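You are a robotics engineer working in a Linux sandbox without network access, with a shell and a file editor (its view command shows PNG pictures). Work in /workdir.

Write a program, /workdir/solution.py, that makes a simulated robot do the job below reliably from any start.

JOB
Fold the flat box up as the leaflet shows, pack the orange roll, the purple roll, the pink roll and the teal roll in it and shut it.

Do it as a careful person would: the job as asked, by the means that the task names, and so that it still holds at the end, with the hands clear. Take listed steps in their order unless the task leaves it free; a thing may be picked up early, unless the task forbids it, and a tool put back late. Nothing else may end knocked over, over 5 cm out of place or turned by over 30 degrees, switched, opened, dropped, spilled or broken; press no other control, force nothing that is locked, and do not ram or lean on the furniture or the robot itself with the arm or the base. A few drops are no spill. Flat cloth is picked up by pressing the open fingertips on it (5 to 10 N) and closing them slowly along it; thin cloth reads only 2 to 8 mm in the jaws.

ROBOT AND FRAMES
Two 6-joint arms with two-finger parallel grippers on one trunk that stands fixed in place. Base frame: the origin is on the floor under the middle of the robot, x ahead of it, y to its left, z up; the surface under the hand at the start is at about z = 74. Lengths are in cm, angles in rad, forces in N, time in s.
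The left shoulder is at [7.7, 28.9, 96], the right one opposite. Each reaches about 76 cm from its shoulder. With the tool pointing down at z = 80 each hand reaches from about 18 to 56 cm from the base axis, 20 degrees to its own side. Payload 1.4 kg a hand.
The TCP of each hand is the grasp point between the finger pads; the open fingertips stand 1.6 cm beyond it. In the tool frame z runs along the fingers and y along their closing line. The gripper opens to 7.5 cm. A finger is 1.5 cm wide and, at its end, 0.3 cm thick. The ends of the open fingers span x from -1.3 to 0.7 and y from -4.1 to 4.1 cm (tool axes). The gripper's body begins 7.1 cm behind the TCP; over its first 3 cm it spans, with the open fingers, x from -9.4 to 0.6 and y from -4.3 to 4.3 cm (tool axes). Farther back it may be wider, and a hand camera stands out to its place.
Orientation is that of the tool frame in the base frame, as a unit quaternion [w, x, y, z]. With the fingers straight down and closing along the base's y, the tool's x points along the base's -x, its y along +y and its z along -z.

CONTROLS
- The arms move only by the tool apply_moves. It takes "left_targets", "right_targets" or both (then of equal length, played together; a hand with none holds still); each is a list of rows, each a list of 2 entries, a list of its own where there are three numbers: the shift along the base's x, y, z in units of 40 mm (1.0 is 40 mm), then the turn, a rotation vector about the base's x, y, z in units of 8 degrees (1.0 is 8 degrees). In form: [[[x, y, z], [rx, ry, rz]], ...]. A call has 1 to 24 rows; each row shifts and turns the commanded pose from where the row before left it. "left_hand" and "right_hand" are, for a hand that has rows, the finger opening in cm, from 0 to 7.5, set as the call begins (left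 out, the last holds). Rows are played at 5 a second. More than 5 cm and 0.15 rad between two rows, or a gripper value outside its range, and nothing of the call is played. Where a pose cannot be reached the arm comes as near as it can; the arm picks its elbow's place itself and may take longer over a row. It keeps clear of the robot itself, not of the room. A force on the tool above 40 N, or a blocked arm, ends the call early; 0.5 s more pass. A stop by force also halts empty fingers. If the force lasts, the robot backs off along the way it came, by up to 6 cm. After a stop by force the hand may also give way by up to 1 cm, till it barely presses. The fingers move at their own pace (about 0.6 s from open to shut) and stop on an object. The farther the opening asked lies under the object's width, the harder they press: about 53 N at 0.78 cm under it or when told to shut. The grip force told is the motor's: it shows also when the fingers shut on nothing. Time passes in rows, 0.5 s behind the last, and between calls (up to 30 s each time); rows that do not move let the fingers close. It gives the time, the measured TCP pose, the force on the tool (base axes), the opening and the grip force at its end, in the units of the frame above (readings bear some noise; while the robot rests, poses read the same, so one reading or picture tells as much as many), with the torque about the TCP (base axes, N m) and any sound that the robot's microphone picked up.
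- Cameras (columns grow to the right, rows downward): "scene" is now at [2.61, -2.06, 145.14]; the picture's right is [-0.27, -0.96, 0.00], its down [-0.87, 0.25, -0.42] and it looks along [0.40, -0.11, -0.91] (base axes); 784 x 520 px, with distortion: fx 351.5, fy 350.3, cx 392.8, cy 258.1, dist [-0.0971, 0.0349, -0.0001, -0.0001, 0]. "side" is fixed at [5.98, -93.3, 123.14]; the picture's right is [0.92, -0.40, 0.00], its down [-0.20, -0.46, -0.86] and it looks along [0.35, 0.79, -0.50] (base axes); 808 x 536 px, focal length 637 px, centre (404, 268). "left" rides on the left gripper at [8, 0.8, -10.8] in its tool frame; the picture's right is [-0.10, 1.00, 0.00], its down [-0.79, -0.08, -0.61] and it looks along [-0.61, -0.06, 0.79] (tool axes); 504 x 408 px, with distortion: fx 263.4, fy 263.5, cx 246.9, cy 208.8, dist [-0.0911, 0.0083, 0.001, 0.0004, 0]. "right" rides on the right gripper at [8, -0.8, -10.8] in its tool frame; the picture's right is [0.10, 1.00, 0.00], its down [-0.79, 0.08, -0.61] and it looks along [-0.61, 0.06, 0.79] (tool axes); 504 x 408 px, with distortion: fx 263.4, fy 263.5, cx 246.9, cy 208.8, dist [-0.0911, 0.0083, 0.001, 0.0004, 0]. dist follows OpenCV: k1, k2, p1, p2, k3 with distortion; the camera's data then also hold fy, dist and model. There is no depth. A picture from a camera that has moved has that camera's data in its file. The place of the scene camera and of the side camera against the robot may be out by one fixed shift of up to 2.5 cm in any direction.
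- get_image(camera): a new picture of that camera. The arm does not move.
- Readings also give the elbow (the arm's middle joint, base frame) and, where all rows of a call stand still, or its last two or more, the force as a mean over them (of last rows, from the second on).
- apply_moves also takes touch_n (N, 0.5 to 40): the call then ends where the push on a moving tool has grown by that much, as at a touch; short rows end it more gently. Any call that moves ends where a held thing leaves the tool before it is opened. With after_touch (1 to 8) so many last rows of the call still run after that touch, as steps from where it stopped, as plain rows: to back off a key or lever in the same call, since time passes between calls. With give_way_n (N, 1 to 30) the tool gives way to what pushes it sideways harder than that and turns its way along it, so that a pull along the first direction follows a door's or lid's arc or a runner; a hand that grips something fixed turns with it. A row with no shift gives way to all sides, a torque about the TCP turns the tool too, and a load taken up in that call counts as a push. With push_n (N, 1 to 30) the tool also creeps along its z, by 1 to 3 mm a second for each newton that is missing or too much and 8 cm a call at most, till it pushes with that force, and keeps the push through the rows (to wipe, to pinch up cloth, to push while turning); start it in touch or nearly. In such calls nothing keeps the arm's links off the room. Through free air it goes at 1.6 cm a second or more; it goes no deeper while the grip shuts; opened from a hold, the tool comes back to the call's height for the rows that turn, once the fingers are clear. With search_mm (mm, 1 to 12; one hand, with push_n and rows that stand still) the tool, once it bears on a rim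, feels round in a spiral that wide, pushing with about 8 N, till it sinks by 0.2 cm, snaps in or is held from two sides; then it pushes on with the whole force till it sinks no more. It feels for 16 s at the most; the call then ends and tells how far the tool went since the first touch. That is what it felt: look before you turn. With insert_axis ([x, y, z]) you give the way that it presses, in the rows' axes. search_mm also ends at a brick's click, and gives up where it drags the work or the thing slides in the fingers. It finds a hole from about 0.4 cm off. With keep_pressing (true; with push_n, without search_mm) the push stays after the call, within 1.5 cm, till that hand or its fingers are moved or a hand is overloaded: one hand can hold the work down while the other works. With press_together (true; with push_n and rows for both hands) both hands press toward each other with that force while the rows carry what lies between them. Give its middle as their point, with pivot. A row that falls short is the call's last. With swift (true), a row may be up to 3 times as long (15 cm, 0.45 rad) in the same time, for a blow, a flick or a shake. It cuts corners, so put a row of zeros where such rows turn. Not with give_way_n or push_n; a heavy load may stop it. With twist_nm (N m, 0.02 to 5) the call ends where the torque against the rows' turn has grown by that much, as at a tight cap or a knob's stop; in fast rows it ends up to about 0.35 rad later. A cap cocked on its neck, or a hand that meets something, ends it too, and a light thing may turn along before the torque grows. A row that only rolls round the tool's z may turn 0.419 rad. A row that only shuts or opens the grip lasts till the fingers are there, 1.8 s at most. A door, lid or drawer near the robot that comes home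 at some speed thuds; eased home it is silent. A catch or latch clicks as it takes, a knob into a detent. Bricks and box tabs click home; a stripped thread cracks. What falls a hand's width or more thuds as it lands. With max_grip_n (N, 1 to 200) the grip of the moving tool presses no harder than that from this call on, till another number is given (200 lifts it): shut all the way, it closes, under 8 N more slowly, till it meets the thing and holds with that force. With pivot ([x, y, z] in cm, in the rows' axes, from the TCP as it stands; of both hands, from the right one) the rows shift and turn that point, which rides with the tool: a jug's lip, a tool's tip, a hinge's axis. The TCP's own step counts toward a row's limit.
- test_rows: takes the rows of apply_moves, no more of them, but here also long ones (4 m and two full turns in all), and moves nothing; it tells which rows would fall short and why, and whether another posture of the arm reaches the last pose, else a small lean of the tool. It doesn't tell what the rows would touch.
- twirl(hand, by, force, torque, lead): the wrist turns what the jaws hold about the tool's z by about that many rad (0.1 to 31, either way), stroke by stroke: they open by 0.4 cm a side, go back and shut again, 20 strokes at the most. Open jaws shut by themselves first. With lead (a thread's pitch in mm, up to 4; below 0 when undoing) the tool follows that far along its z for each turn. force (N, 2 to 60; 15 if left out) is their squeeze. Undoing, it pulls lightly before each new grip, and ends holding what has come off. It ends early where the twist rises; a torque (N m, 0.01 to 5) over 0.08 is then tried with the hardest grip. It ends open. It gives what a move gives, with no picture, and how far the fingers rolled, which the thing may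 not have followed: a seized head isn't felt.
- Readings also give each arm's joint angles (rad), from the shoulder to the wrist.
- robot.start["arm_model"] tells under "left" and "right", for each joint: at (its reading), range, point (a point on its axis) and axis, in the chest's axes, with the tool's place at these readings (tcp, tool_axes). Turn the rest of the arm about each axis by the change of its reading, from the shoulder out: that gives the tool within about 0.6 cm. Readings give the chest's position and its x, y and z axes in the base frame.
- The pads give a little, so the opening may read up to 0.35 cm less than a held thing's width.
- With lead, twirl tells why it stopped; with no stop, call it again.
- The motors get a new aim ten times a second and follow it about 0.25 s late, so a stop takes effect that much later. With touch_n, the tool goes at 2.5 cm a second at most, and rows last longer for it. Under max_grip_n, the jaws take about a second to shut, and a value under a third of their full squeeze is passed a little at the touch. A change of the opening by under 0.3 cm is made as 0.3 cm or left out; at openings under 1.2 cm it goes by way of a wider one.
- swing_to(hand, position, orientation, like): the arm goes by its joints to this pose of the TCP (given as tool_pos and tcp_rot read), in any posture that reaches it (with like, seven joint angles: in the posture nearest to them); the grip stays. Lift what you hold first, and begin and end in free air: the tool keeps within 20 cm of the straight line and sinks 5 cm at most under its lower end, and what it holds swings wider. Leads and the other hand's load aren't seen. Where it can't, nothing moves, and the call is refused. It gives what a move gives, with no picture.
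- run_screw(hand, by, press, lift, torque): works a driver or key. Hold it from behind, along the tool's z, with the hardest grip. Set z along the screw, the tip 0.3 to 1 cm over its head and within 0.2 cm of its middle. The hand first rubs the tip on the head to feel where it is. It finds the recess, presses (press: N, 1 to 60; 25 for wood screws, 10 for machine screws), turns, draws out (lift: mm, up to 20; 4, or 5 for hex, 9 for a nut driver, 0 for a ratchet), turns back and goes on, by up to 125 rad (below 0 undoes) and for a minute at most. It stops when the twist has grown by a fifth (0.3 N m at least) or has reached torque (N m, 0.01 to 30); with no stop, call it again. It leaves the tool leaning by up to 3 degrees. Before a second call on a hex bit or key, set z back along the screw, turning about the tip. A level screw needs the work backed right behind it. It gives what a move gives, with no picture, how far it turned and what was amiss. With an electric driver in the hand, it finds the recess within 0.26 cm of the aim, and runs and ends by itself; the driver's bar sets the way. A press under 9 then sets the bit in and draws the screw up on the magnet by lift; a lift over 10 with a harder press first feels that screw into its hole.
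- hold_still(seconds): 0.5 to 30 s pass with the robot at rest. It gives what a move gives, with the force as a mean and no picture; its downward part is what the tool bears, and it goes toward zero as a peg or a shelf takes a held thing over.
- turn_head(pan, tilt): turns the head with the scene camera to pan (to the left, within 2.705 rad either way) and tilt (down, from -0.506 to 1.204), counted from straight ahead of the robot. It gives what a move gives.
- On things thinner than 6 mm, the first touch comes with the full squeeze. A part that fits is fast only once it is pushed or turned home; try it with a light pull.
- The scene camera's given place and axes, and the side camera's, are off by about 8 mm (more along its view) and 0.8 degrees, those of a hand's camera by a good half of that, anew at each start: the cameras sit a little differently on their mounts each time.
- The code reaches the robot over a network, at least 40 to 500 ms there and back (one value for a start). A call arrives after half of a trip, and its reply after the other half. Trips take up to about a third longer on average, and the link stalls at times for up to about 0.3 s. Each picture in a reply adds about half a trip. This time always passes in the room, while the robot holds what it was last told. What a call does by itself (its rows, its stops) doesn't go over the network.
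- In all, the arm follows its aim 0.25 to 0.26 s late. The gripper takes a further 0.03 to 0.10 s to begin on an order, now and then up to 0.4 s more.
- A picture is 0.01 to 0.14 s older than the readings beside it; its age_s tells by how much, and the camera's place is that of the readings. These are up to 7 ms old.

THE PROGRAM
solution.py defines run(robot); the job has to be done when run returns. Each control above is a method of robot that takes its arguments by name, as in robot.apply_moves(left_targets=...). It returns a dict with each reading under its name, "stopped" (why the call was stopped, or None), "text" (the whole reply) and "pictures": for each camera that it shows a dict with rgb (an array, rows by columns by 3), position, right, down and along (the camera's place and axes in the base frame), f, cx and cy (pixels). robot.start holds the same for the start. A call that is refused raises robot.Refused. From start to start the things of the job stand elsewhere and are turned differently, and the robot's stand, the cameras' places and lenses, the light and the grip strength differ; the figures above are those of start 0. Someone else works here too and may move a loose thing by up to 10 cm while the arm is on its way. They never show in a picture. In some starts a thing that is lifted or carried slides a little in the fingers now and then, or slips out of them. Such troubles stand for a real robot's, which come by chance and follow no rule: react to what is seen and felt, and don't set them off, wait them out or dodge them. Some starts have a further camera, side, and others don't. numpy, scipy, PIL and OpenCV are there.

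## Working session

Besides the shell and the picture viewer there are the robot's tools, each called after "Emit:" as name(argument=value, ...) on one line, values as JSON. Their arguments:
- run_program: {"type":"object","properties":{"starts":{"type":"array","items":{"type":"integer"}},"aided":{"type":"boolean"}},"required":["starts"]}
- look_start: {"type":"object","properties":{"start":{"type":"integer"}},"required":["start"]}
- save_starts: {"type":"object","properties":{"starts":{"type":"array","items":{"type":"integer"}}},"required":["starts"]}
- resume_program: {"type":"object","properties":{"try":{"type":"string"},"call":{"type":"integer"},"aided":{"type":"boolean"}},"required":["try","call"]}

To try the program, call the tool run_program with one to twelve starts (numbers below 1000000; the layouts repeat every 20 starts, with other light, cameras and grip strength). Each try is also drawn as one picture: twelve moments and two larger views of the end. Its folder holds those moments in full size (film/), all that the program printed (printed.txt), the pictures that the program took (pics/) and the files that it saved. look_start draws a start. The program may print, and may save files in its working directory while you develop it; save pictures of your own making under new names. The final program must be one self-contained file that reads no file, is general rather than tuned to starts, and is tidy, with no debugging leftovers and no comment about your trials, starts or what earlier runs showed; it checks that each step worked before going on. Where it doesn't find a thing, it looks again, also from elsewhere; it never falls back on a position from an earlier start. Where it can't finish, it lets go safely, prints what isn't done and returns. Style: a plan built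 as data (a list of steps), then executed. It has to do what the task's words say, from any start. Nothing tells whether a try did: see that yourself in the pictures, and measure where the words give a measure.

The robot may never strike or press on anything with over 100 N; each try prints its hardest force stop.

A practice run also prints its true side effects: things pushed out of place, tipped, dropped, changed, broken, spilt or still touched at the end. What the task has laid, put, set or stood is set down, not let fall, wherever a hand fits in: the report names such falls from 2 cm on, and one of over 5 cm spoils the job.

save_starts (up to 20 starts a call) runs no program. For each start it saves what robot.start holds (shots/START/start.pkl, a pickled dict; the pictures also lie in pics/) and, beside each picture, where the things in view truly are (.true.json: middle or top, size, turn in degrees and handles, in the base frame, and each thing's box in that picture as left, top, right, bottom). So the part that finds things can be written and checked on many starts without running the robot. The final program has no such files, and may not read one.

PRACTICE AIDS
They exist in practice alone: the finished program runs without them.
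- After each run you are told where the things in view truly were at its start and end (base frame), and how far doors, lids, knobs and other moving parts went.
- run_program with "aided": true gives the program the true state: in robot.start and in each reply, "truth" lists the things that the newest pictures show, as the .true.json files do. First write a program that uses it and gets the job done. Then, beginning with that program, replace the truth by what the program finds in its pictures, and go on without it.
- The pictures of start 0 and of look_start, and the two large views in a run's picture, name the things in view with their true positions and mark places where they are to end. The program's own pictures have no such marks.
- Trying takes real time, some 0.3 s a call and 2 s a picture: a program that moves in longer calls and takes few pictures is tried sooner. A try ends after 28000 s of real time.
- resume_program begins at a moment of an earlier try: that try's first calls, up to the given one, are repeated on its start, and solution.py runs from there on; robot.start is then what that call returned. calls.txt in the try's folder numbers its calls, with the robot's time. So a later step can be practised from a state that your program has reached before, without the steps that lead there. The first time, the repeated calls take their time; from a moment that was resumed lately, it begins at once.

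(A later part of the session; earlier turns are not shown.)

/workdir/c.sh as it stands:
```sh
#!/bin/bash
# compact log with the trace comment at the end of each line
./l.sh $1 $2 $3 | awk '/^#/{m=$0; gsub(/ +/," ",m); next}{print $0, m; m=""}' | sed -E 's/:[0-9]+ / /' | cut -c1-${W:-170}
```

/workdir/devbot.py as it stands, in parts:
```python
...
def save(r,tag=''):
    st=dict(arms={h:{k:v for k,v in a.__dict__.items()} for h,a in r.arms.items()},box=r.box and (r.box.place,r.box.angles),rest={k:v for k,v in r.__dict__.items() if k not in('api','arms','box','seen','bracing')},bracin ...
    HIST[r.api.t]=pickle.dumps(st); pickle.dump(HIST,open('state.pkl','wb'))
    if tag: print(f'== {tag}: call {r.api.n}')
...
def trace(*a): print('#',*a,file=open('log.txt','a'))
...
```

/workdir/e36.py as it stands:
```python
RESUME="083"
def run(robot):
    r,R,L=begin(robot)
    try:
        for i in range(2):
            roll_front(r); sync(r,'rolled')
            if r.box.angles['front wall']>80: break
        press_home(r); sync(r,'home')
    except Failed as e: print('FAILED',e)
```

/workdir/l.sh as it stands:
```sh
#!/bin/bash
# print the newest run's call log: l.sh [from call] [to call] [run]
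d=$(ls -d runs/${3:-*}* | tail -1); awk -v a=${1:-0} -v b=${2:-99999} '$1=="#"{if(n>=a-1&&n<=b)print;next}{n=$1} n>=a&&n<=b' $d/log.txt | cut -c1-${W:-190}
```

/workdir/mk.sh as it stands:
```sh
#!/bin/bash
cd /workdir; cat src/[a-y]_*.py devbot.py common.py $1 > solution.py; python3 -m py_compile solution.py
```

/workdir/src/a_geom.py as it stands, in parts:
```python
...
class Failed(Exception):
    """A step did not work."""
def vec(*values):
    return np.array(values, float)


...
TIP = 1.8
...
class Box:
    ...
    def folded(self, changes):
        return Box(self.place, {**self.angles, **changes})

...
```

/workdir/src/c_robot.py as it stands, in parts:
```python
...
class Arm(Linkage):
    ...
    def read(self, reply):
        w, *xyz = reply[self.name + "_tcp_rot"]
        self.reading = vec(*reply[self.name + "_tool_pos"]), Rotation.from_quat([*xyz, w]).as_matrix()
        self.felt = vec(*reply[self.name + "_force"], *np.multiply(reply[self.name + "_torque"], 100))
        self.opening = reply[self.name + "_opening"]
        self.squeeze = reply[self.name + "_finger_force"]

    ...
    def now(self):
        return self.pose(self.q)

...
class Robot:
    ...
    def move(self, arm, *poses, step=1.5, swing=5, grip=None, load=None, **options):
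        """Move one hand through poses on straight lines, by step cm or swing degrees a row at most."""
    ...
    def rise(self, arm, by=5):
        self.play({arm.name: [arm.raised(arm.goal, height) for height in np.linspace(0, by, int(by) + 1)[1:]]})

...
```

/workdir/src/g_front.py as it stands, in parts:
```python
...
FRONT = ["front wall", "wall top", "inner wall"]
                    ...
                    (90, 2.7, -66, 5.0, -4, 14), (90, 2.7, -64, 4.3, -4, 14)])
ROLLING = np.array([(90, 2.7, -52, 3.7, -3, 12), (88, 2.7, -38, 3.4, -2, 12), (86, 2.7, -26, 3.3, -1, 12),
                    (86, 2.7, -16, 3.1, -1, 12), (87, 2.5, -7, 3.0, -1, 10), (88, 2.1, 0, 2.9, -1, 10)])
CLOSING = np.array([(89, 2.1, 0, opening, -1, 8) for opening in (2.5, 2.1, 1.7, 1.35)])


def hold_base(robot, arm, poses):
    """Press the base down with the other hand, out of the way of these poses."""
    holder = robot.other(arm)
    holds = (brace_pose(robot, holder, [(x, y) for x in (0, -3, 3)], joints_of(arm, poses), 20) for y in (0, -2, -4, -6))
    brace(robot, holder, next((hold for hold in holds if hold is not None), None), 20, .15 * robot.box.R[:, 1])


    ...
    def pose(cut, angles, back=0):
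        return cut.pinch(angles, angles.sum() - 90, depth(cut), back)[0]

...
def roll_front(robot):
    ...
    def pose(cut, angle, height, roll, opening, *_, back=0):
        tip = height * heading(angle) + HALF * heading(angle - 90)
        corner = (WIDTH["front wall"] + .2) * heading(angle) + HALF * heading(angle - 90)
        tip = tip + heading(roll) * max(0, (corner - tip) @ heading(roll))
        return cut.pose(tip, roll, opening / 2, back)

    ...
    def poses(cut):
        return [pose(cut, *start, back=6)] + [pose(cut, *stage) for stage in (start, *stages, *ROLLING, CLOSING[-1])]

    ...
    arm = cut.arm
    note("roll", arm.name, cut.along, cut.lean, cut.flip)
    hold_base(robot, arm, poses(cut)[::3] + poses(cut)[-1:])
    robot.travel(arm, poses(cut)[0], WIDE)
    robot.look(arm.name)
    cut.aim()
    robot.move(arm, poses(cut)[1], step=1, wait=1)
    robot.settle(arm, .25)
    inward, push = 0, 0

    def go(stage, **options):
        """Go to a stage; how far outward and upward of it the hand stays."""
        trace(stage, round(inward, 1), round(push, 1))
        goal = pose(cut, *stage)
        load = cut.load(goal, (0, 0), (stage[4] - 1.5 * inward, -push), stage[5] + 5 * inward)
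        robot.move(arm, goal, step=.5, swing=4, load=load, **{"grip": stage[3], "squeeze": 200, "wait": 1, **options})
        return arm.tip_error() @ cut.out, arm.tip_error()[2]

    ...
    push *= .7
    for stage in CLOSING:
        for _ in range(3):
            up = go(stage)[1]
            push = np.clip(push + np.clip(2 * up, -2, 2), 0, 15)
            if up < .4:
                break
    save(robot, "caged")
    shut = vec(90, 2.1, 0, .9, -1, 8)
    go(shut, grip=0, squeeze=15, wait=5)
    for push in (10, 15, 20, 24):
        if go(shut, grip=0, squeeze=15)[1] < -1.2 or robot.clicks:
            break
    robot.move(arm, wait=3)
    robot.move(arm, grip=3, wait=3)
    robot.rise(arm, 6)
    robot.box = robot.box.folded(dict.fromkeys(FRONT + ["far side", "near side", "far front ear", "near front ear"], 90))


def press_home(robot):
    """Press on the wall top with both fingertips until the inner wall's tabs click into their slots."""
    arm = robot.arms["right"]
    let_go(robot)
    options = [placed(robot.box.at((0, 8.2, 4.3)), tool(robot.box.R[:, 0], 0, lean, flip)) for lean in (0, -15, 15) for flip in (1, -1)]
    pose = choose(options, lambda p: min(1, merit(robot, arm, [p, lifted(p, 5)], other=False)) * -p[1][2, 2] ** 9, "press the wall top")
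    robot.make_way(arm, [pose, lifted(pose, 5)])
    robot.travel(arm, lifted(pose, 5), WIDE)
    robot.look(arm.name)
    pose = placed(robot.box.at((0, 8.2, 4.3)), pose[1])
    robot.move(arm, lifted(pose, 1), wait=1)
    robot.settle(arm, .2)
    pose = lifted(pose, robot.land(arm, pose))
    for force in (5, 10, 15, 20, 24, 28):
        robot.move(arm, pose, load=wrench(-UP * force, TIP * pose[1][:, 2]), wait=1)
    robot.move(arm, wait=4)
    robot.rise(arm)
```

Emit:
resume_program(try="083_start18", call=512, aided=true)

```text
start 18: the program ran to its end; ended at 1005 s after 115 calls; force stops 0; side effects: none; picture: runs/086_start18/film.png
truly, at the start (base frame, cm): flat box middle [39.5, -10.4, 74.1], turned 173.0 degrees; orange roll middle [35.6, 22.7, 75.5], turned -141.0 degrees; flat box inside top [39.4, -10.5, 74.3], turned 173.0 degrees; purple roll middle [35.4, 14.1, 75.5], turned -106.0 degrees; pink roll middle [44.2, 22.6, 75.5], turned -71.0 degrees; teal roll middle [44.0, 14.0, 75.5], turned -36.0 degrees; flat box right side middle [29.4, -9.2, 74.1], turned to 0.0 degrees (shut 90.0, open 0.0); flat box right front ear middle [30.7, 1.5, 74.1], turned to 0.0 degrees (shut 90.0, open 0.0); label roll tray middle [39.8, 18.4, 74.6], turned -91.0 degrees; flat box right back ear middle [28.2, -19.7, 74.1], turned to 0.0 degrees (shut 90.0, open 0.0); flat box front wall middle [40.7, 0.2, 74.1], turned to -0.0 degrees (shut 90.0, open 0.0); flat box wall top middle [40.9, 2.5, 74.1], turned to 0.0 degrees (shut 90.0, open 0.0); flat box back wall middle [38.2, -20.9, 74.1], turned to -0.0 degrees (shut 90.0, open 0.0); flat box inner wall middle [41.2, 4.7, 74.1], turned to 0.0 degrees (shut 90.0, open 0.0);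 flat box right lid wing middle [27.9, -30.2, 74.1], turned to 0.0 degrees (shut 90.0, open 0.0); flat box left side middle [49.5, -11.5, 74.1], turned to 0.0 degrees (shut 90.0, open 0.0)
truly, at the end (base frame, cm): flat box middle [37.9, -19.2, 74.2], turned 171.0 degrees; orange roll middle [35.6, 22.7, 75.5], turned -141.0 degrees; flat box inside top [37.8, -19.4, 74.3], turned 171.0 degrees; purple roll middle [35.4, 14.1, 75.5], turned -106.0 degrees; pink roll middle [44.2, 22.6, 75.5], turned -71.0 degrees; teal roll middle [44.0, 14.0, 75.5], turned -36.0 degrees; flat box inner wall middle [39.3, -10.4, 78.2], turned to 63.4 degrees (shut 90.0, open 0.0); flat box wall top middle [39.6, -8.4, 77.6], turned to 54.4 degrees (shut 90.0, open 0.0); flat box front wall middle [39.4, -9.5, 75.7], turned to 52.3 degrees (shut 90.0, open 0.0); flat box right front ear middle [33.3, -10.1, 76.3], turned to 89.1 degrees (shut 90.0, open 0.0); flat box left front ear middle [45.1, -11.7, 76.3], turned to 83.2 degrees (shut 90.0, open 0.0); flat box right side middle [29.6, -17.9, 76.1], turned to 84.1 degrees (shut 90.0, open 0.0); flat box left side middle [46.1, -20.5, 76.1], turned to 85.2 degrees (shut 90.0, open 0.0); flat box right back ear middle [30.5, -26.5, 76.3], turned to 89.2 degrees (shut 90.0, open 0.0); flat box left back ear middle [42.6, -28.6, 76.3], turned to 86.5 degrees (shut 90.0, open 0.0); flat box back wall middle [36.2, -29.7, 74.2], turned to 0.0 degrees (shut 90.0, open 0.0)
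truly, parts that move: flat box right side turns from 90 (shut) to 0 (open) degrees: 0 at the start, 0 to 90.9 on the way, 84.1 at the end; flat box right front ear turns from 90 (shut) to 0 (open) degrees: 0 at the start, -3.7 to 164.4 on the way, 89.1 at the end; flat box right back ear turns from 90 (shut) to 0 (open) degrees: 0 at the start, -3.7 to 164.1 on the way, 89.2 at the end; flat box front wall turns from 90 (shut) to 0 (open) degrees: -0 at the start, -2 to 91.2 on the way, 52.3 at the end; flat box wall top turns from 90 (shut) to 0 (open) degrees: 0 at the start, 0 to 97.4 on the way, 54.4 at the end; flat box back wall turns from 90 (shut) to 0 (open) degrees: -0 at the start, -4.2 to 0.5 on the way, 0 at the end; flat box inner wall turns from 90 (shut) to 0 (open) degrees: 0 at the start, -1 to 110.3 on the way, 63.4 at the end; flat box right lid wing turns from 90 (shut) to 0 (open) degrees: 0 at the start, 0 to 0.2 on the way, 0.2 at the end
roll left 0 -10 1
STOP 546 stopped in row 2 (left hand): the held thing left the tool; the commanded pose is now the measured one
== caged: call 551
rolled fs85/90 ns84/90 ffe83/90 nfe86/90 fbe86/87 nbe89/88 fw52/90 wt54/90 iw62/90 fwg1/1 slid [-0.6 -1.1 -2.8]
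== rolled: call 559
roll left 0 -10 1
STOP 591 stopped in row 2 (left hand): the held thing left the tool; the commanded pose is now the measured one
== caged: call 595
rolled fs85/90 ns84/90 ffe83/90 nfe86/90 fbe86/87 nbe89/89 fw52/90 wt54/90 iw62/90 slid [-0.8 -1.1 -2.8]
== rolled: call 603
home fs85/83 ns84/82 ffe83/83 nfe89/86 fbe86/86 nbe89/89 fw52/53 wt54/55 iw63/63 slid [-0.9 -1.  -2.4]
== home: call 627
```

```bash
cd /workdir; W=165 ./c.sh 526 640 | grep -vE "^[0-9]+ (land|settle|travel|recover)" | sed -E 's/ r[-0-9,]+ / /; s/ d[0-9./]+//'
```

```text
526 go L4 e0.3,-0.3,0.5 F-1,2,-1 T-10,-7,-5 o3.7g0 | ffe95 wt39 # [ 90. 2.7 -52. 3.7 -3. 12. ] -1.1 0.0
527 go L2 e0.3,-0.3,0.4 F-1,1,0 T-9,3,0 o3.7g0 | ffe94 wt40 iw11 # [ 90. 2.7 -52. 3.7 -3. 12. ] -1.1 1.2
528 go L2 e0.3,-0.3,0.3 F0,2,0 T-9,1,-5 o3.7g0 | fw87 wt42 # [ 90. 2.7 -52. 3.7 -3. 12. ] -1.1 2.2
529 go L2 e0.4,-0.2,0.3 F1,1,1 T-10,-1,1 o3.7g2 | ffe93 wt43 # [ 90. 2.7 -52. 3.7 -3. 12. ] -1.1 2.9
530 go L5 e0.3,-0.3,0.4 F-1,3,5 T-11,1,-2 o3.4g1 | fs76 ffe100 nfe94 fw91 iw15 # [ 88. 2.7 -38. 3.4 -2. 12. ] -1.1 2.9
531 go L2 e0.2,-0.3,0.4 F-1,2,6 T-19,5,-5 o3.4g1 | wt45 # [ 88. 2.7 -38. 3.4 -2. 12. ] -1.1 3.9
532 go L2 e0.2,0.0,0.0 F-2,2,4 T-14,0,-2 o3.4g1 | fs78 ffe95 nfe89 fw85 wt58 # [ 88. 2.7 -38. 3.4 -2. 12. ] -1.1 4.8
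533 go L4 e0.1,-0.2,0.1 F-2,2,6 T-18,5,-3 o3.4g1 | fs81 ffe102 nfe95 fw88 wt64 iw17 # [ 86. 2.7 -26. 3.3 -1. 12. ] -1.1 4.8
534 go L4 e0.0,-0.3,0.1 F-4,2,5 T-14,8,3 o3.1g1 | fs85 ns85 ffe106 nfe99 fw91 wt71 iw20 # [ 86. 2.7 -16. 3.1 -1. 12. ] -1.1 4.8
535 go L4 e-0.1,-0.2,0.7 F-4,5,8 T-16,3,-2 o3.1g1 |  # [87. 2.5 -7. 3. -1. 10. ] -1.1 4.8
536 go L2 e0.2,-0.3,0.8 F-1,2,9 T-15,9,-5 o3.1g0 | fs86 wt72 # [87. 2.5 -7. 3. -1. 10. ] -1.1 6.6
537 go L2 e0.5,-0.7,1.1 F1,0,13 T-17,11,-4 o3.1g1 | fs87 ns86 iw26 # [87. 2.5 -7. 3. -1. 10. ] -1.1 8.6
538 go L2 e0.2,-0.4,0.5 F-1,2,12 T-22,11,-4 o3.1g1 | fs88 iw32 # [87. 2.5 -7. 3. -1. 10. ] -1.9 10.6
539 go L2 e-0.1,0.4,-2.1 F2,-2,6 T-17,3,-3 o3.1g2 | fs90 ns90 ffe90 nfe92 nbe90 wt97 iw57 # [87. 2.5 -7. 3. -1. 10. ] -2.2 12.0
540 go L2 e-0.4,0.6,-2.3 F-1,0,6 T-13,4,1 o3.1g2 |  # [87. 2.5 -7. 3. -1. 10. ] -1.8 10.0
541 go L2 e-0.6,0.6,-2.3 F-4,2,4 T-11,-1,3 o3.1g1 | nfe91 # [87. 2.5 -7. 3. -1. 10. ] -1.2 8.0
542 go L2 e-0.4,0.3,-2.1 F-1,1,4 T-9,2,3 o3.1g0 | fw90 iw55 # [87. 2.5 -7. 3. -1. 10. ] -0.6 6.0
543 go L3 e-0.5,-0.1,-1.5 F-4,5,3 T-5,3,-3 o2.8g1 | nfe89 fw88 iw52 # [88. 2.1 0. 2.9 -1. 10. ] -0.6 6.0
544 go L2 e0.4,-0.8,-1.2 F6,-7,0 T-7,3,-1 o2.5g3 | iw57 # [89. 2.1 0. 2.5 -1. 8. ] -0.6 4.2
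545 go L2 e0.2,-0.4,-1.2 F2,-4,-3 T-18,-4,8 o2.1g8 | ns89 nbe90 wt92 iw67 # [89. 2.1 0. 2.1 -1. 8. ] -0.6 2.2
546 go L2 e0.1,-0.2,-0.8 F1,0,0 T2,-4,0 o1.7g2 | fs88 ns87 wt72 iw92 # [89. 2.1 0. 1.7 -1. 8. ] -0.6 0.2
550 go L2 e0.5,-0.5,-0.6 F6,-6,-3 T-10,-3,5 o1.7g2 |  
551 go L2 e0.4,-0.4,-0.7 F4,-6,-5 T-9,-2,11 o1.4g6 | fw89 iw98 # [89. 2.1 0. 1.35 -1. 8. ] -0.6 0.0
552 go L6 e0.3,-0.3,-0.7 F3,-4,0 T-8,4,-1 o0.9g37 | fw90 wt70 iw110 # [90. 2.1 0. 0.9 -1. 8. ] -0.6 0.0
553 go L2 e0.3,-0.3,-0.8 F3,-4,5 T13,2,0 o0.8g36 |  # [90. 2.1 0. 0.9 -1. 8. ] -0.6 10
554 go L2 e0.1,-0.2,-0.8 F1,-2,10 T19,5,-4 o0.8g35 |  # [90. 2.1 0. 0.9 -1. 8. ] -0.6 15
555 go L2 e0.2,-0.3,-0.7 F1,-2,14 T23,-4,-5 o0.8g36 |  # [90. 2.1 0. 0.9 -1. 8. ] -0.6 20
556 go L2 e0.0,-0.3,-0.7 F-2,-1,18 T31,3,-2 o0.8g36 |  # [90. 2.1 0. 0.9 -1. 8. ] -0.6 24
557 roll_front L4 e0.2,-0.2,-0.7 F1,-2,-1 T5,-24,0 o0.8g36 |  
558 roll_front L4 e0.1,-0.3,-0.5 F-1,-1,-3 T0,1,-2 o3.0g1 | fw87 iw84 
559 rise L6 e0.1,0.3,0.3 F-6,6,-1 T-6,-1,3 o3.0g0 | fs85 ns84 ffe83 nfe86 fw52 wt54 iw62 
562 roll_front L8 e-0.1,0.2,0.3 F-3,1,2 T3,4,-5 o7.4g0 |  
564 go L4 e0.5,-0.5,0.4 F3,0,-2 T14,-5,2 o7.4g1 | fs84 ffe86 nfe87 fw69 wt52 iw61 # [ 63.2 3.03 -49.33 7.4 -4.91 20. ] 0 0
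565 go L3 e0.4,-0.9,0.5 F1,2,0 T14,-3,5 o7.4g1 | ffe89 nfe89 fw85 # [ 74.1 2.97 -53.67 7.4 -5.29 20. ] 0 0
566 go L3 e0.3,-0.7,0.6 F1,3,2 T22,-2,2 o7.4g1 | ffe95 nfe95 fw91 # [ 85. 2.9 -58. 7.4 -5.48 20. ] 0 0
567 go L2 e0.3,-0.6,0.6 F1,2,2 T26,-2,4 o7.4g0 |  # [ 85. 2.9 -58. 7.4 -5.48 20. ] -0.7 0.0
568 go L2 e0.3,-0.6,0.6 F0,2,2 T18,-3,3 o7.4g0 |  # [ 85. 2.9 -58. 7.4 -5.48 20. ] -1.3 0.0
569 go L3 e0.1,0.3,-0.7 F0,1,1 T15,-1,4 o6.6g1 | ffe86 nfe88 fw72 # [ 88. 2.7 -66. 6.6 -4. 14. ] -2.0 0.0
570 go L2 e0.1,0.2,-0.4 F-1,3,2 T14,2,2 o5.8g0 | fw76 # [ 89. 2.7 -66. 5.8 -4. 14. ] -2.0 0.0
571 go L2 e0.1,0.3,-0.6 F0,2,2 T11,4,5 o5.0g1 |  # [ 90. 2.7 -66. 5. -4. 14. ] -2.0 0.0
572 go L2 e0.3,0.3,-0.4 F-1,2,-2 T1,0,-3 o4.4g0 | fw75 # [ 90. 2.7 -64. 4.3 -4. 14. ] -2.0 0.0
573 go L4 e0.4,0.4,-0.5 F-1,2,-3 T-3,-3,-4 o3.8g0 | fw70 # [ 90. 2.7 -52. 3.7 -3. 12. ] -2.0 0.0
574 go L2 e0.5,0.5,-0.6 F1,2,-2 T-3,1,-1 o3.8g0 | ffe85 fw68 # [ 90. 2.7 -52. 3.7 -3. 12. ] -1.5 0.0
575 go L2 e0.5,0.5,-0.6 F1,2,-2 T5,1,-5 o3.8g1 |  # [ 90. 2.7 -52. 3.7 -3. 12. ] -1.1 0.0
576 go L2 e0.5,0.4,-0.5 F1,2,-2 T-1,5,-1 o3.8g2 | fw69 # [ 90. 2.7 -52. 3.7 -3. 12. ] -0.6 0.0
577 go L2 e0.5,0.4,-0.5 F0,4,-3 T-1,0,-4 o3.8g1 | fw71 # [ 90. 2.7 -52. 3.7 -3. 12. ] -0.1 0.0
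578 go L2 e0.6,0.4,-0.5 F1,4,-3 T5,-1,-3 o3.8g2 | ffe86 fw72 # [ 90. 2.7 -52. 3.7 -3. 12. ] 0.2 0.0
579 go L2 e0.5,0.1,-0.4 F1,2,-3 T9,5,-3 o3.8g2 | fw77 # [ 90. 2.7 -52. 3.7 -3. 12. ] 0.6 0.0
580 go L5 e0.2,-0.1,-0.4 F-2,5,-1 T-1,-3,0 o3.4g2 | ffe88 nfe89 fw84 # [ 88. 2.7 -38. 3.4 -2. 12. ] 0.6 0.0
581 go L4 e0.1,0.1,-0.5 F-4,4,-1 T-7,-1,-4 o3.0g4 | fw80 wt50 iw65 # [ 86. 2.7 -26. 3.3 -1. 12. ] 0.6 0.0
582 go L4 e0.0,0.0,-0.3 F-4,5,0 T-7,-1,1 o3.0g1 | ns85 nfe94 fw85 wt52 # [ 86. 2.7 -16. 3.1 -1. 12. ] 0.6 0.0
583 go L4 e-0.1,0.1,0.0 F-5,7,1 T-5,-2,-9 o3.0g1 | ns84 ffe89 nfe89 fw86 wt57 iw66 # [87. 2.5 -7. 3. -1. 10. ] 0.6 0.0
584 go L3 e0.3,-0.1,0.3 F-3,6,2 T1,2,-2 o3.0g1 | iw75 # [88. 2.1 0. 2.9 -1. 10. ] 0.6 0.0
585 go L2 e0.4,-0.1,0.3 F-2,5,2 T-3,2,-3 o2.7g2 | nfe90 fw87 iw76 # [88. 2.1 0. 2.9 -1. 10. ] 0.6 0.9
586 go L2 e0.4,-0.2,0.3 F-1,4,4 T1,2,-4 o2.7g2 |  # [88. 2.1 0. 2.9 -1. 10. ] 0.6 1.7
587 go L2 e0.4,-0.3,0.1 F-1,2,2 T0,3,-6 o2.7g1 | fs84 ns84 wt58 iw80 # [88. 2.1 0. 2.9 -1. 10. ] 0.6 2.4
588 go L2 e0.8,-0.7,0.3 F5,-2,2 T-1,7,-3 o2.5g2 | ffe91 nfe91 fw89 iw82 # [89. 2.1 0. 2.5 -1. 8. ] 0.6 1.7
589 go L2 e0.9,-0.8,0.3 F5,-4,3 T2,7,5 o2.0g2 | fs86 ns86 fw90 wt60 iw88 # [89. 2.1 0. 2.1 -1. 8. ] 0.6 2.4
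590 go L2 e0.4,-0.2,0.1 F-3,4,0 T-6,-11,4 o1.6g3 | wt64 iw94 # [89. 2.1 0. 1.7 -1. 8. ] 0.6 3.1
591 go L2 e0.5,-0.3,0.1 F-1,1,0 T-7,-6,2 o1.3g3 | fs87 ns87 wt70 iw98 # [89. 2.1 0. 1.35 -1. 8. ] 0.6 3.3
595 go L2 e0.7,-0.7,0.0 F5,-2,5 T-1,-1,-3 o1.3g3 | fw89 wt73 
596 go L6 e0.7,-0.8,-0.1 F5,-3,1 T-1,-3,2 o1.1g10 | wt71 iw102 # [90. 2.1 0. 0.9 -1. 8. ] 0.6 3.3
597 go L2 e0.4,-0.5,-0.3 F1,-1,6 T19,-7,-5 o0.9g16 | fw90 wt70 iw108 # [90. 2.1 0. 0.9 -1. 8. ] 0.6 10
598 go L2 e0.8,-0.9,0.3 F4,-2,14 T24,8,-11 o0.9g17 |  # [90. 2.1 0. 0.9 -1. 8. ] 0.6 15
599 go L2 e0.9,-1.1,0.4 F4,-2,19 T23,2,-9 o0.9g17 |  # [90. 2.1 0. 0.9 -1. 8. ] 0.6 20
600 go L2 e0.6,-0.8,0.2 F1,2,20 T21,-15,-14 o0.9g17 |  # [90. 2.1 0. 0.9 -1. 8. ] 0.6 24
601 roll_front L4 e0.0,0.2,-0.4 F-5,4,-6 T6,-13,-8 o0.9g16 |  
602 roll_front L4 e0.5,-0.5,0.6 F-1,1,0 T-1,-8,1 o3.0g0 | ffe89 nfe89 fw84 wt64 iw72 
603 rise L6 e0.0,0.0,-0.2 F-5,5,-1 T0,-6,1 o3.0g0 | fs85 ns84 ffe83 nfe86 fw52 wt54 iw62 
604 let_go R5 e-0.3,0.1,-0.1 F-1,1,-2 T0,-1,-2 o0.0g9 |  # rolled fs85/90 ns84/90 ffe83/90 nfe86/90 fbe86/87 nbe89/89 fw52/90 wt54/90 iw62/90 slid [-0.8 -1.1 
605 rise R5 e-0.4,0.0,-0.1 F1,0,-2 T0,-3,0 o0.0g9 |  
611 press_home R4 e-0.5,0.0,-0.2 F0,1,2 T0,4,-4 o7.4g0 |  
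620 press_home R2 e-0.4,-0.3,0.0 F0,1,3 T-5,-14,-1 o7.4g0 |  
621 press_home R2 e-0.4,-0.3,0.0 F1,0,7 T-6,-10,-2 o7.4g0 |  
622 press_home R2 e-0.4,-0.5,-0.2 F0,-1,8 T-1,-20,-8 o7.4g0 | fs87 ns87 ffe86 nfe90 fw55 wt52 iw68 
623 press_home R2 e0.0,-0.4,-0.1 F1,0,17 T1,-61,-1 o7.4g0 | fs90 ns90 ffe87 wt54 iw70 
624 press_home R2 e-0.2,-0.5,0.0 F-3,-1,21 T10,-77,1 o7.4g0 |  
625 press_home R2 e-0.1,-0.4,0.1 F-2,-1,26 T6,-89,2 o7.4g0 |  
626 press_home R5 e-0.4,-0.5,-0.3 F-1,-1,0 T1,-5,-2 o7.4g0 | fs89 ns89 iw69 
627 rise R5 e-0.1,-0.3,-0.5 F0,0,-1 T1,-5,-2 o7.4g0 | fs85 ns84 ffe83 nfe89 fw52 iw63 
```

```bash
cd /workdir; W=150 ./c.sh 515 530 076 | grep -vE "^[0-9]+ (land|settle|travel|recover)" | sed -E 's/ r[-0-9,]+ / /; s/ d[0-9./]+//'; echo; W=150 ./c.sh 527 556 077 | grep -vE "^[0-9]+ (land|settle|travel|recover)" | sed -E 's/ r[-0-9,]+ / /; s/ d[0-9./]+//'; grep -h "wall top turns\|HEARD" runs/07[67]*/printed.txt
```

```text
515 go L2 e0.2,0.4,-0.4 F0,0,0 T-4,-6,-1 o1.8g0 | fs88 ns88 fw89 wt70 iw106 # [89. 1. 0. 1.8 0. -3. 8. ] [3.66 0. ]
519 go L2 e0.2,0.3,-0.7 F3,-4,3 T3,-3,1 o1.8g1 |  # [89. 1. 0. 1.8 0. -3. 8. ] [2.8 0. ]
520 go L2 e0.3,-0.6,-0.8 F5,-9,0 T-6,-2,4 o1.3g2 |  # [89. 1. 0. 1.3 0. -3. 8. ] [2.8 0. ]
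521 go L2 e0.0,-0.3,-0.9 F2,-7,-2 T-5,-3,2 o1.3g2 |  # [89. 1. 0. 1.3 0. -3. 8. ] [3.64 0. ]
522 go L6 e0.0,-0.4,-1.0 F2,-8,0 T27,3,1 o0.8g36 | iw110 # [90. 1. 0. 0.9 0. -6. 8. ] [3.64 0. ]
523 go L6 e0.2,-0.5,-0.8 F4,-10,3 T29,8,2 o0.8g36 |  # [90. 1. 0. 0.9 0. -6. 8. ] [4.18 0. ]
524 roll_front L4 e0.2,-0.6,-0.8 F4,-7,-5 T23,-1,3 o0.8g36 |  
525 roll_front L4 e-0.2,0.0,-0.6 F2,-2,-2 T-4,-3,2 o3.0g0 | wt74 iw104 
526 rise L6 e0.2,-0.3,0.1 F0,-1,0 T-4,-4,-1 o3.0g0 | wt76 iw103 

529 let_go R5 e-0.2,0.1,-0.2 F2,0,-1 T2,0,-1 o0.0g20 |  
530 rise R5 e-0.3,0.0,-0.1 F1,-1,-2 T1,-5,-1 o0.0g20 |  B38.3,-18.4,-7.0 
534 run R4 e-0.4,0.0,-0.2 F0,0,2 T1,5,-6 o7.4g0 |  
548 run R2 e-0.2,-0.2,0.0 F-1,-1,1 T-3,-3,4 o7.4g0 |  
549 run R2 e-0.2,-0.2,-0.1 F0,-1,6 T-6,8,1 o7.4g0 |  # 5 None
550 run R2 e-0.1,-0.1,0.1 F0,0,12 T-7,-9,0 o7.4g0 |  # 10 None
551 run R2 e-0.1,-0.1,0.3 F-1,-1,18 T-5,-13,2 o7.4g0 | wt82 iw97 # 15 None
552 run R2 e0.2,0.0,0.4 F-1,-1,22 T2,-36,4 o7.4g0 | wt87 iw92 # 20 None
553 run R2 e0.2,0.0,0.5 F0,-1,25 T2,-52,0 o7.4g0 | fs89 ns89 wt90 iw89 # 24 None
554 run R5 e-0.1,-0.2,0.0 F-1,-1,-1 T1,-4,-4 o7.4g0 |  # 28 None
555 rise R5 e0.1,-0.1,-0.3 F0,1,-2 T-2,-3,-4 o7.4g0 |  
```

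```bash
cd /workdir
python3 - <<'EOF'
p='src/g_front.py'; s=open(p).read()
s=s.replace('''for opening in (2.5, 2.1, 1.7, 1.35)])
''','''for opening in (2.5, 2.1, 1.7, 1.35)])
SHEARING = np.array([(90, 2.3, roll, 1 + roll / 35, -1, 8 + 5 * roll) for roll in (0, 4, 8, 12)])
''')
s=s.replace("(start, *stages, *ROLLING, CLOSING[-1])]","(start, *stages, *ROLLING, SHEARING[0], SHEARING[-1])]")
a=s.index("    shut = vec(90, 2.1"); b=s.index("    robot.move(arm, grip=3, wait=3)\n    robot.rise(arm, 6)")
s=s[:a]+'''    push = 5
    go(SHEARING[0], grip=0, squeeze=22, wait=5)
    for stage in SHEARING[1:]:
        go(stage, grip=0, squeeze=22, wait=2)
'''+s[b:]
s=s.replace('''    robot.move(arm, grip=3, wait=3)
    robot.rise(arm, 6)''','''    robot.move(arm, grip=3, wait=4)
    robot.rise(arm, 6)''')
open(p,'w').write(s)
EOF
./mk.sh e36.py; python3 mock.py 18 512
```

```text
roll left 0 -20 1
== caged: call 532
== rolled: call 538
== home: call 558
```

Emit:
resume_program(try="083_start18", call=512, aided=true)

```text
start 18: the program ran to its end; ended at 880 s after 27 calls; force stops 0; side effects: roll box is still touched; roll box inner is still touched; roll box right back ear is still touched; picture: runs/087_start18/film.png
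truly, at the start (base frame, cm): flat box middle [39.5, -10.4, 74.1], turned 173.0 degrees; orange roll middle [35.6, 22.7, 75.5], turned -141.0 degrees; flat box inside top [39.4, -10.5, 74.3], turned 173.0 degrees; purple roll middle [35.4, 14.1, 75.5], turned -106.0 degrees; pink roll middle [44.2, 22.6, 75.5], turned -71.0 degrees; teal roll middle [44.0, 14.0, 75.5], turned -36.0 degrees; flat box right side middle [29.4, -9.2, 74.1], turned to 0.0 degrees (shut 90.0, open 0.0); flat box right front ear middle [30.7, 1.5, 74.1], turned to 0.0 degrees (shut 90.0, open 0.0); label roll tray middle [39.8, 18.4, 74.6], turned -91.0 degrees; flat box right back ear middle [28.2, -19.7, 74.1], turned to 0.0 degrees (shut 90.0, open 0.0); flat box front wall middle [40.7, 0.2, 74.1], turned to -0.0 degrees (shut 90.0, open 0.0); flat box wall top middle [40.9, 2.5, 74.1], turned to 0.0 degrees (shut 90.0, open 0.0); flat box back wall middle [38.2, -20.9, 74.1], turned to -0.0 degrees (shut 90.0, open 0.0); flat box inner wall middle [41.2, 4.7, 74.1], turned to 0.0 degrees (shut 90.0, open 0.0); flat box right lid wing middle [27.9, -30.2, 74.1], turned to 0.0 degrees (shut 90.0, open 0.0); flat box left side middle [49.5, -11.5, 74.1], turned to 0.0 degrees (shut 90.0, open 0.0)
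truly, at the end (base frame, cm): flat box middle [37.9, -19.3, 74.1], turned 171.0 degrees; flat box inside top [37.9, -19.5, 74.3], turned 171.0 degrees; purple roll middle [35.4, 14.1, 75.5], turned -106.0 degrees; pink roll middle [44.2, 22.6, 75.5], turned -71.0 degrees; teal roll middle [44.0, 14.0, 75.5], turned -36.0 degrees; flat box front wall middle [39.3, -10.7, 76.1], turned to 87.9 degrees (shut 90.0, open 0.0); flat box wall top middle [39.2, -11.0, 78.0], turned to 94.5 degrees (shut 90.0, open 0.0); flat box inner wall middle [39.0, -12.3, 76.4], turned to 53.7 degrees (shut 90.0, open 0.0); flat box right front ear middle [33.5, -10.2, 76.1], turned to 89.4 degrees (shut 90.0, open 0.0); flat box back wall middle [36.3, -29.8, 74.2], turned to 0.0 degrees (shut 90.0, open 0.0); flat box right back ear middle [30.7, -26.6, 76.1], turned to 90.5 degrees (shut 90.0, open 0.0); flat box left front ear middle [44.9, -12.0, 76.1], turned to 89.4 degrees (shut 90.0, open 0.0); flat box left back ear middle [42.4, -28.6, 76.1], turned to 86.5 degrees (shut 90.0, open 0.0); flat box right side middle [29.8, -18.0, 76.1], turned to 89.4 degrees (shut 90.0, open 0.0); flat box left side middle [46.0, -20.6, 76.1], turned to 89.8 degrees (shut 90.0, open 0.0); flat box lid middle [34.7, -39.8, 74.2], turned to -0.0 degrees (shut 90.0, open 0.0)
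truly, parts that move: flat box right side turns from 90 (shut) to 0 (open) degrees: 0 at the start, 0 to 89.5 on the way, 89.4 at the end; flat box right front ear turns from 90 (shut) to 0 (open) degrees: 0 at the start, 0 to 121.1 on the way, 89.4 at the end; flat box right back ear turns from 90 (shut) to 0 (open) degrees: 0 at the start, 0 to 90.5 on the way, 90.5 at the end; flat box front wall turns from 90 (shut) to 0 (open) degrees: -0 at the start, -0 to 93.5 on the way, 87.9 at the end; flat box wall top turns from 90 (shut) to 0 (open) degrees: 0 at the start, 0 to 94.5 on the way, 94.5 at the end; flat box back wall turns from 90 (shut) to 0 (open) degrees: -0 at the start, -0 to -0 on the way, 0 at the end; flat box inner wall turns from 90 (shut) to 0 (open) degrees: 0 at the start, 0 to 56.7 on the way, 53.7 at the end; flat box right lid wing turns from 90 (shut) to 0 (open) degrees: 0 at the start, 0 to 0 on the way, 0 at the end
roll left 0 -20 1
STOP 536 stopped in row 2 (left hand): the arm was blocked; the commanded pose is now the measured one
FAILED stopped in row 2 (left hand): the arm was blocked; the commanded pose is now the measured one
```

```bash
cd /workdir; cat > cc.sh <<'EOF'
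#!/bin/bash
W=${W:-165} ./c.sh $1 $2 $3 | grep -vE "^[0-9]+ (land|settle|travel|recover|brace|rise|let_go)" | sed -E 's/ d[0-9./]+//'
EOF
chmod +x cc.sh; ./cc.sh 532 565
```

```text
532 go L2 e0.3,-0.4,0.6 r-1,0,0 F-2,3,12 T-24,-2,0 o3.1g1 | wt66 # [ 86. 2.7 -16. 3.1 -1. 12. ] -0.8 8.8
533 go L2 e0.5,-0.5,0.7 r-1,0,0 F0,1,11 T-23,2,3 o3.1g2 | fs84 ns84 wt67 iw25 # [ 86. 2.7 -16. 3.1 -1. 12. ] -1.2 10.3
534 go L2 e0.5,-0.5,0.7 r-1,0,0 F0,1,14 T-24,9,-2 o3.2g2 | iw27 # [ 86. 2.7 -16. 3.1 -1. 12. ] -1.7 12.0
535 go L2 e0.7,-0.6,0.7 r-2,0,0 F0,0,16 T-28,9,3 o3.2g3 | fs86 iw34 # [ 86. 2.7 -16. 3.1 -1. 12. ] -2.3 13.8
536 go L2 e0.0,0.5,-2.1 r1,1,1 F-2,0,2 T-3,2,-3 o3.1g1 | fs90 ns90 ffe89 nfe89 nbe90 fw88 wt94 iw57 # [ 86. 2.7 -16. 3.1 -1. 12. ] -2.9 15.6
```

```bash
cd /workdir; python3 - <<'EOF'
p='src/g_front.py'; s=open(p).read()
a=s.index("ROLLING = "); b=s.index("def hold_base")
s=s[:a]+'''ROLLING = np.array([(90, 2.7, -52, 3.7, -3, 12), (89, 2.7, -38, 3.5, -2, 12), (88, 2.7, -26, 3.4, -1, 12),
                    (88, 2.7, -16, 3.2, 0, 10), (88, 2.2, -5, 3.0, 0, 8)])
CLOSING = np.array([(89, 2.1, 0, opening, -1, 8) for opening in (2.9, 2.5, 2.1, 1.7, 1.35)])
SHEARING = np.array([(90, 2.1, roll, 1 + roll / 30, -1, 8 + 5 * roll) for roll in (0, 4, 8, 12)])


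'''+s[b:]
a=s.index("    inward, push = 0, 0"); b=s.index("def press_home")
s=s[:a]+'''    inward = 0

    def go(stage, push=0, **options):
        """Go to a stage with a downward push; how far outward and upward of it the hand stays."""
        trace(stage, round(inward, 1), round(push, 1))
        goal = pose(cut, *stage)
        load = cut.load(goal, (0, 0), (stage[4] - 1.5 * inward, -push), stage[5] + 5 * inward)
        try:
            robot.move(arm, goal, step=.5, swing=4, load=load, **{"grip": stage[3], "squeeze": 200, "wait": 1, **options})
        except Stopped:
            pass
        error = arm.now[0] - goal[0] + TIP * (arm.now[1] - goal[1])[:, 2]
        return error @ cut.out, error[2]

    for stage in stages:
        for _ in range(3):
            out = go(stage)[0]
            if stage[0] < 80 or out < .35:
                break
            inward = min(inward + min(out, 1), 2)
        if out > 1.5 and stage[0] > 80:
            raise Failed("the front wall does not rise")
    push = 0
    for stage in ROLLING:
        for _ in range(9 if stage[1] < 2.5 else 2):
            up = go(stage, push)[1]
            if up < .3:
                break
            push = min(push + min(3 * up, 2.5), 22)
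    if up > .6:
        raise Failed("the inner wall does not go down")
    save(robot, "down")
    push, inward = push / 2 * (up > -1), 0
    for stage in CLOSING:
        for _ in range(3):
            up = go(stage, push)[1]
            push = np.clip(push + np.clip(2 * up, -2, 2), -2, 15)
            if up < .4:
                break
    save(robot, "caged")
    for stage in SHEARING:
        go(stage, 4, grip=0, squeeze=22, wait=2 if stage[2] else 5)
    robot.move(arm, grip=3, load=arm.load * [1, 1, 1, 0, 0, 0], wait=3)
    robot.move(arm, wait=2)
    robot.rise(arm, 6)
    robot.box = robot.box.folded(dict.fromkeys(FRONT + ["far side", "near side", "far front ear", "near front ear"], 90))


'''+s[b:]
open(p,'w').write(s)
EOF
./mk.sh e36.py; python3 mock.py 18 512
```

```text
roll left 0 -20 1
== down: call 527
== caged: call 532
== rolled: call 539
== home: call 559
```

Emit:
resume_program(try="083_start18", call=512, aided=true)

```text
start 18: the program ran to its end; ended at 937 s after 66 calls; force stops 0; side effects: none; picture: runs/088_start18/film.png
truly, at the start (base frame, cm): flat box middle [39.5, -10.4, 74.1], turned 173.0 degrees; orange roll middle [35.6, 22.7, 75.5], turned -141.0 degrees; flat box inside top [39.4, -10.5, 74.3], turned 173.0 degrees; purple roll middle [35.4, 14.1, 75.5], turned -106.0 degrees; pink roll middle [44.2, 22.6, 75.5], turned -71.0 degrees; teal roll middle [44.0, 14.0, 75.5], turned -36.0 degrees; flat box right side middle [29.4, -9.2, 74.1], turned to 0.0 degrees (shut 90.0, open 0.0); flat box right front ear middle [30.7, 1.5, 74.1], turned to 0.0 degrees (shut 90.0, open 0.0); label roll tray middle [39.8, 18.4, 74.6], turned -91.0 degrees; flat box right back ear middle [28.2, -19.7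, 74.1], turned to 0.0 degrees (shut 90.0, open 0.0); flat box front wall middle [40.7, 0.2, 74.1], turned to -0.0 degrees (shut 90.0, open 0.0); flat box wall top middle [40.9, 2.5, 74.1], turned to 0.0 degrees (shut 90.0, open 0.0); flat box back wall middle [38.2, -20.9, 74.1], turned to -0.0 degrees (shut 90.0, open 0.0); flat box inner wall middle [41.2, 4.7, 74.1], turned to 0.0 degrees (shut 90.0, open 0.0); flat box right lid wing middle [27.9, -30.2, 74.1], turned to 0.0 degrees (shut 90.0, open 0.0); flat box left side middle [49.5, -11.5, 74.1], turned to 0.0 degrees (shut 90.0, open 0.0)
truly, at the end (base frame, cm): flat box middle [37.9, -19.3, 74.2], turned 171.0 degrees; orange roll middle [35.6, 22.7, 75.5], turned -141.0 degrees; flat box inside top [37.9, -19.5, 74.3], turned 171.0 degrees; purple roll middle [35.4, 14.1, 75.5], turned -106.0 degrees; pink roll middle [44.2, 22.6, 75.5], turned -71.0 degrees; teal roll middle [44.0, 14.0, 75.5], turned -36.0 degrees; flat box wall top middle [39.2, -11.1, 78.0], turned to 90.9 degrees (shut 90.0, open 0.0); flat box inner wall middle [39.2, -11.4, 76.1], turned to 88.1 degrees (shut 90.0, open 0.0); flat box front wall middle [39.3, -10.7, 76.1], turned to 89.2 degrees (shut 90.0, open 0.0); flat box right front ear middle [33.5, -10.2, 76.1], turned to 89.5 degrees (shut 90.0, open 0.0); flat box left front ear middle [44.9, -12.0, 76.1], turned to 89.5 degrees (shut 90.0, open 0.0); flat box right side middle [29.8, -18.0, 76.1], turned to 89.0 degrees (shut 90.0, open 0.0); flat box left side middle [46.0, -20.6, 76.1], turned to 89.0 degrees (shut 90.0, open 0.0); flat box right back ear middle [30.7, -26.6, 76.1], turned to 89.2 degrees (shut 90.0, open 0.0); flat box left back ear middle [42.5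, -28.6, 76.1], turned to 86.5 degrees (shut 90.0, open 0.0); flat box back wall middle [36.2, -29.8, 74.2], turned to 0.2 degrees (shut 90.0, open 0.0)
truly, parts that move: flat box right side turns from 90 (shut) to 0 (open) degrees: 0 at the start, 0 to 89.8 on the way, 89 at the end; flat box right front ear turns from 90 (shut) to 0 (open) degrees: 0 at the start, 0 to 121.4 on the way, 89.5 at the end; flat box right back ear turns from 90 (shut) to 0 (open) degrees: 0 at the start, 0 to 90.8 on the way, 89.2 at the end; flat box front wall turns from 90 (shut) to 0 (open) degrees: -0 at the start, -0 to 93.5 on the way, 89.2 at the end; flat box wall top turns from 90 (shut) to 0 (open) degrees: 0 at the start, 0 to 95.8 on the way, 90.9 at the end; flat box back wall turns from 90 (shut) to 0 (open) degrees: -0 at the start, -0 to 1.6 on the way, 0.2 at the end; flat box inner wall turns from 90 (shut) to 0 (open) degrees: 0 at the start, 0 to 109.7 on the way, 88.1 at the end; flat box right lid wing turns from 90 (shut) to 0 (open) degrees: 0 at the start, 0 to 0 on the way, 0 at the end
roll left 0 -20 1
== down: call 533
STOP 535 stopped in row 2 (left hand): the held thing left the tool; the commanded pose is now the measured one
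STOP 540 stopped in row 2 (left hand): the held thing left the tool; the commanded pose is now the measured one
== caged: call 546
HEARD 550 click, click
rolled fs89/90 ns88/90 ffe90/90 nfe90/90 fbe86/86 nbe89/88 fw89/90 wt80/90 iw99/90 fwg1/2 slid [-0.9 -1.  -2.5]
== rolled: call 553
home fs89/87 ns89/86 ffe90/90 nfe90/90 fbe86/86 nbe89/89 fw89/89 wt91/80 iw88/99 slid [-1.  -0.9 -2.2]
== home: call 578
```

```bash
cd /workdir; ./cc.sh 524 560
```

```text
524 go L2 e0.6,-0.3,0.5 r-1,-1,0 F1,3,0 T0,-1,3 o3.7g1 | nfe98 wt38 # [ 90. 2.7 -52. 3.7 -3. 12. ] 0 2.1
525 go L5 e0.6,-0.2,0.7 r-1,-1,0 F0,5,3 T-15,3,-2 o3.4g0 | fs75 ns82 ffe103 nfe121 fw94 wt40 iw18 # [ 89. 2.7 -38. 3.5 -2. 12. ] 0 3.6
526 go L2 e0.6,-0.3,0.6 r-1,-1,0 F1,1,3 T-14,-2,-2 o3.4g0 | nfe119 wt42 # [ 89. 2.7 -38. 3.5 -2. 12. ] 0 5.6
527 go L4 e0.3,-0.3,0.1 r-1,0,0 F-2,3,8 T-22,6,1 o3.4g1 | fs82 ffe106 nfe103 fw92 wt62 iw22 # [ 88. 2.7 -26. 3.4 -1. 12. ] 0 7.4
528 go L4 e0.3,-0.3,0.5 r-2,0,0 F-3,4,10 T-23,4,0 o3.1g1 | fs83 ns83 wt64 iw26 # [ 88. 2.7 -16. 3.2 0. 10. ] 0 7.4
529 go L2 e0.4,-0.4,0.6 r-1,0,0 F-2,4,12 T-24,5,4 o3.1g2 | wt65 # [ 88. 2.7 -16. 3.2 0. 10. ] 0 8.9
530 go L2 e0.5,-0.4,1.6 r-6,1,0 F-3,5,15 T-24,7,1 o3.1g0 | fs84 iw27 # [88. 2.2 -5. 3. 0. 8. ] 0 10.7
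531 go L2 e0.5,-0.5,1.7 r-2,0,0 F-2,5,16 T-24,1,-2 o3.1g0 | ns84 iw32 
532 go L2 e0.5,-0.6,1.7 r-2,0,0 F-2,3,19 T-25,5,0 o3.1g0 | fs86 ffe105 nfe102 wt63 iw40 # [88. 2.2 -5. 3. 0. 8. ] 0 13.2
533 go L2 e-0.2,-0.1,-1.9 r0,1,0 F1,-2,14 T14,4,-2 o3.1g1 | fs90 ns90 ffe89 nfe89 nbe90 fw88 wt96 iw61 # [88. 2.2 -5. 3. 0. 8. ] 0 15.7
534 go L3 e-0.5,-0.1,-1.8 r0,2,0 F-2,3,-4 T-15,6,0 o2.9g3 | iw53 # [89. 2.1 0. 2.9 -1. 8. ] 0 0.0
535 go L2 e-0.3,-0.2,-1.7 r0,1,0 F0,0,-1 T-4,-8,-2 o2.5g4 | iw61 # [89. 2.1 0. 2.5 -1. 8. ] 0 -2.0
539 go L2 e0.1,-0.5,-1.4 r-1,0,0 F5,-5,-7 T-17,0,3 o2.5g4 |  
540 go L2 e-0.2,-0.2,-1.4 r0,1,0 F0,1,0 T-12,5,1 o2.1g8 | fs89 ns89 wt87 iw75 # [89. 2.1 0. 2.1 -1. 8. ] 0 -2.0
544 go L2 e0.0,-0.6,-1.2 r-1,0,0 F4,-5,-7 T-16,5,5 o2.1g8 |  
545 go L2 e0.4,-0.7,-0.9 r-1,0,0 F6,-6,1 T-9,9,6 o1.7g9 | wt78 iw89 bw1 # [89. 2.1 0. 1.7 -1. 8. ] 0 -2.0
546 go L2 e0.2,-0.6,-1.0 r-1,0,0 F5,-6,-6 T-5,9,4 o1.4g8 | ns88 wt72 iw100 # [89. 2.1 0. 1.35 -1. 8. ] 0 -2.0
547 go L6 e0.2,-0.5,-1.4 r-1,0,0 F6,-6,-2 T6,16,5 o0.8g39 | fw90 wt70 iw110 bw0 # [90. 2.1 0. 1. -1. 8. ] 0 4
548 go L3 e-0.6,0.0,-1.7 r0,2,1 F-3,6,0 T-69,-14,-5 o0.9g40 |  # [90. 2.1 4. 1.13 -1. 28. ] 0 4
549 go L3 e-0.6,0.1,-1.3 r0,2,1 F-3,7,1 T-80,0,0 o1.0g25 | wt74 iw106 bw1 # [90. 2.1 8. 1.27 -1. 48. ] 0 4
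550 go L3 e-0.2,-0.5,-1.2 r-2,1,1 F3,0,2 T-119,1,1 o1.2g26 | wt80 iw101 # [90. 2.1 12. 1.4 -1. 68. ] 0 4
551 roll_front L4 e-0.7,0.5,-1.4 r2,1,0 F-5,6,1 T4,-2,1 o3.0g0 | iw99 bw0 
552 roll_front L3 e-0.1,0.0,-1.1 r1,0,0 F2,-3,0 T1,3,1 o3.0g0 |  
```

```bash
cd /workdir
python3 - <<'EOF'
import cv2,glob,numpy as np
ims=[]
for i in range(20):
    im=cv2.imread(glob.glob(f'shots/{i}/pics/*scene.png')[0]); h,w=im.shape[:2]
    im=cv2.resize(im,(392,260),interpolation=cv2.INTER_AREA); cv2.putText(im,f'{i} {w}x{h}',(3,14),0,.5,(0,0,255),2); ims.append(im)
cv2.imwrite('v/m.png',np.vstack([np.hstack(ims[k:k+4]) for k in range(0,20,4)]))
EOF
python3 -c "
import json,glob
T=json.load(open(glob.glob('/workdir/shots/3/pics/*scene*.true.json')[0]))
print([t['name'] for t in T['things']]); print([t for t in T['things'] if 'roll' in t['name']][:2])"
```

```text
['flat box', 'orange roll', 'flat box inside', 'purple roll', 'pink roll', 'teal roll', 'label roll tray', 'flat box right front ear', 'flat box right side', 'flat box right back ear', 'flat box front wall', 'flat box wall top', 'flat box inner wall', 'flat box back wall', 'flat box right lid wing', 'flat box left front ear']
[{'name': 'orange roll', 'centre': [40.7, 26.8, 75.5], 'size': [5.4, 5.4, 2.2], 'yaw': -140.0, 'tilt': 0, 'foot_top_z': [74.4, 76.6], 'box': [248, 268, 280, 300]}, {'name': 'purple roll', 'centre': [40.7, 18.2, 75.5], 'size': [5.4, 5.4, 2.2], 'yaw': -105.0, 'tilt': 0, 'foot_top_z': [74.4, 76.6], 'box': [294, 271, 325, 303]}]
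```

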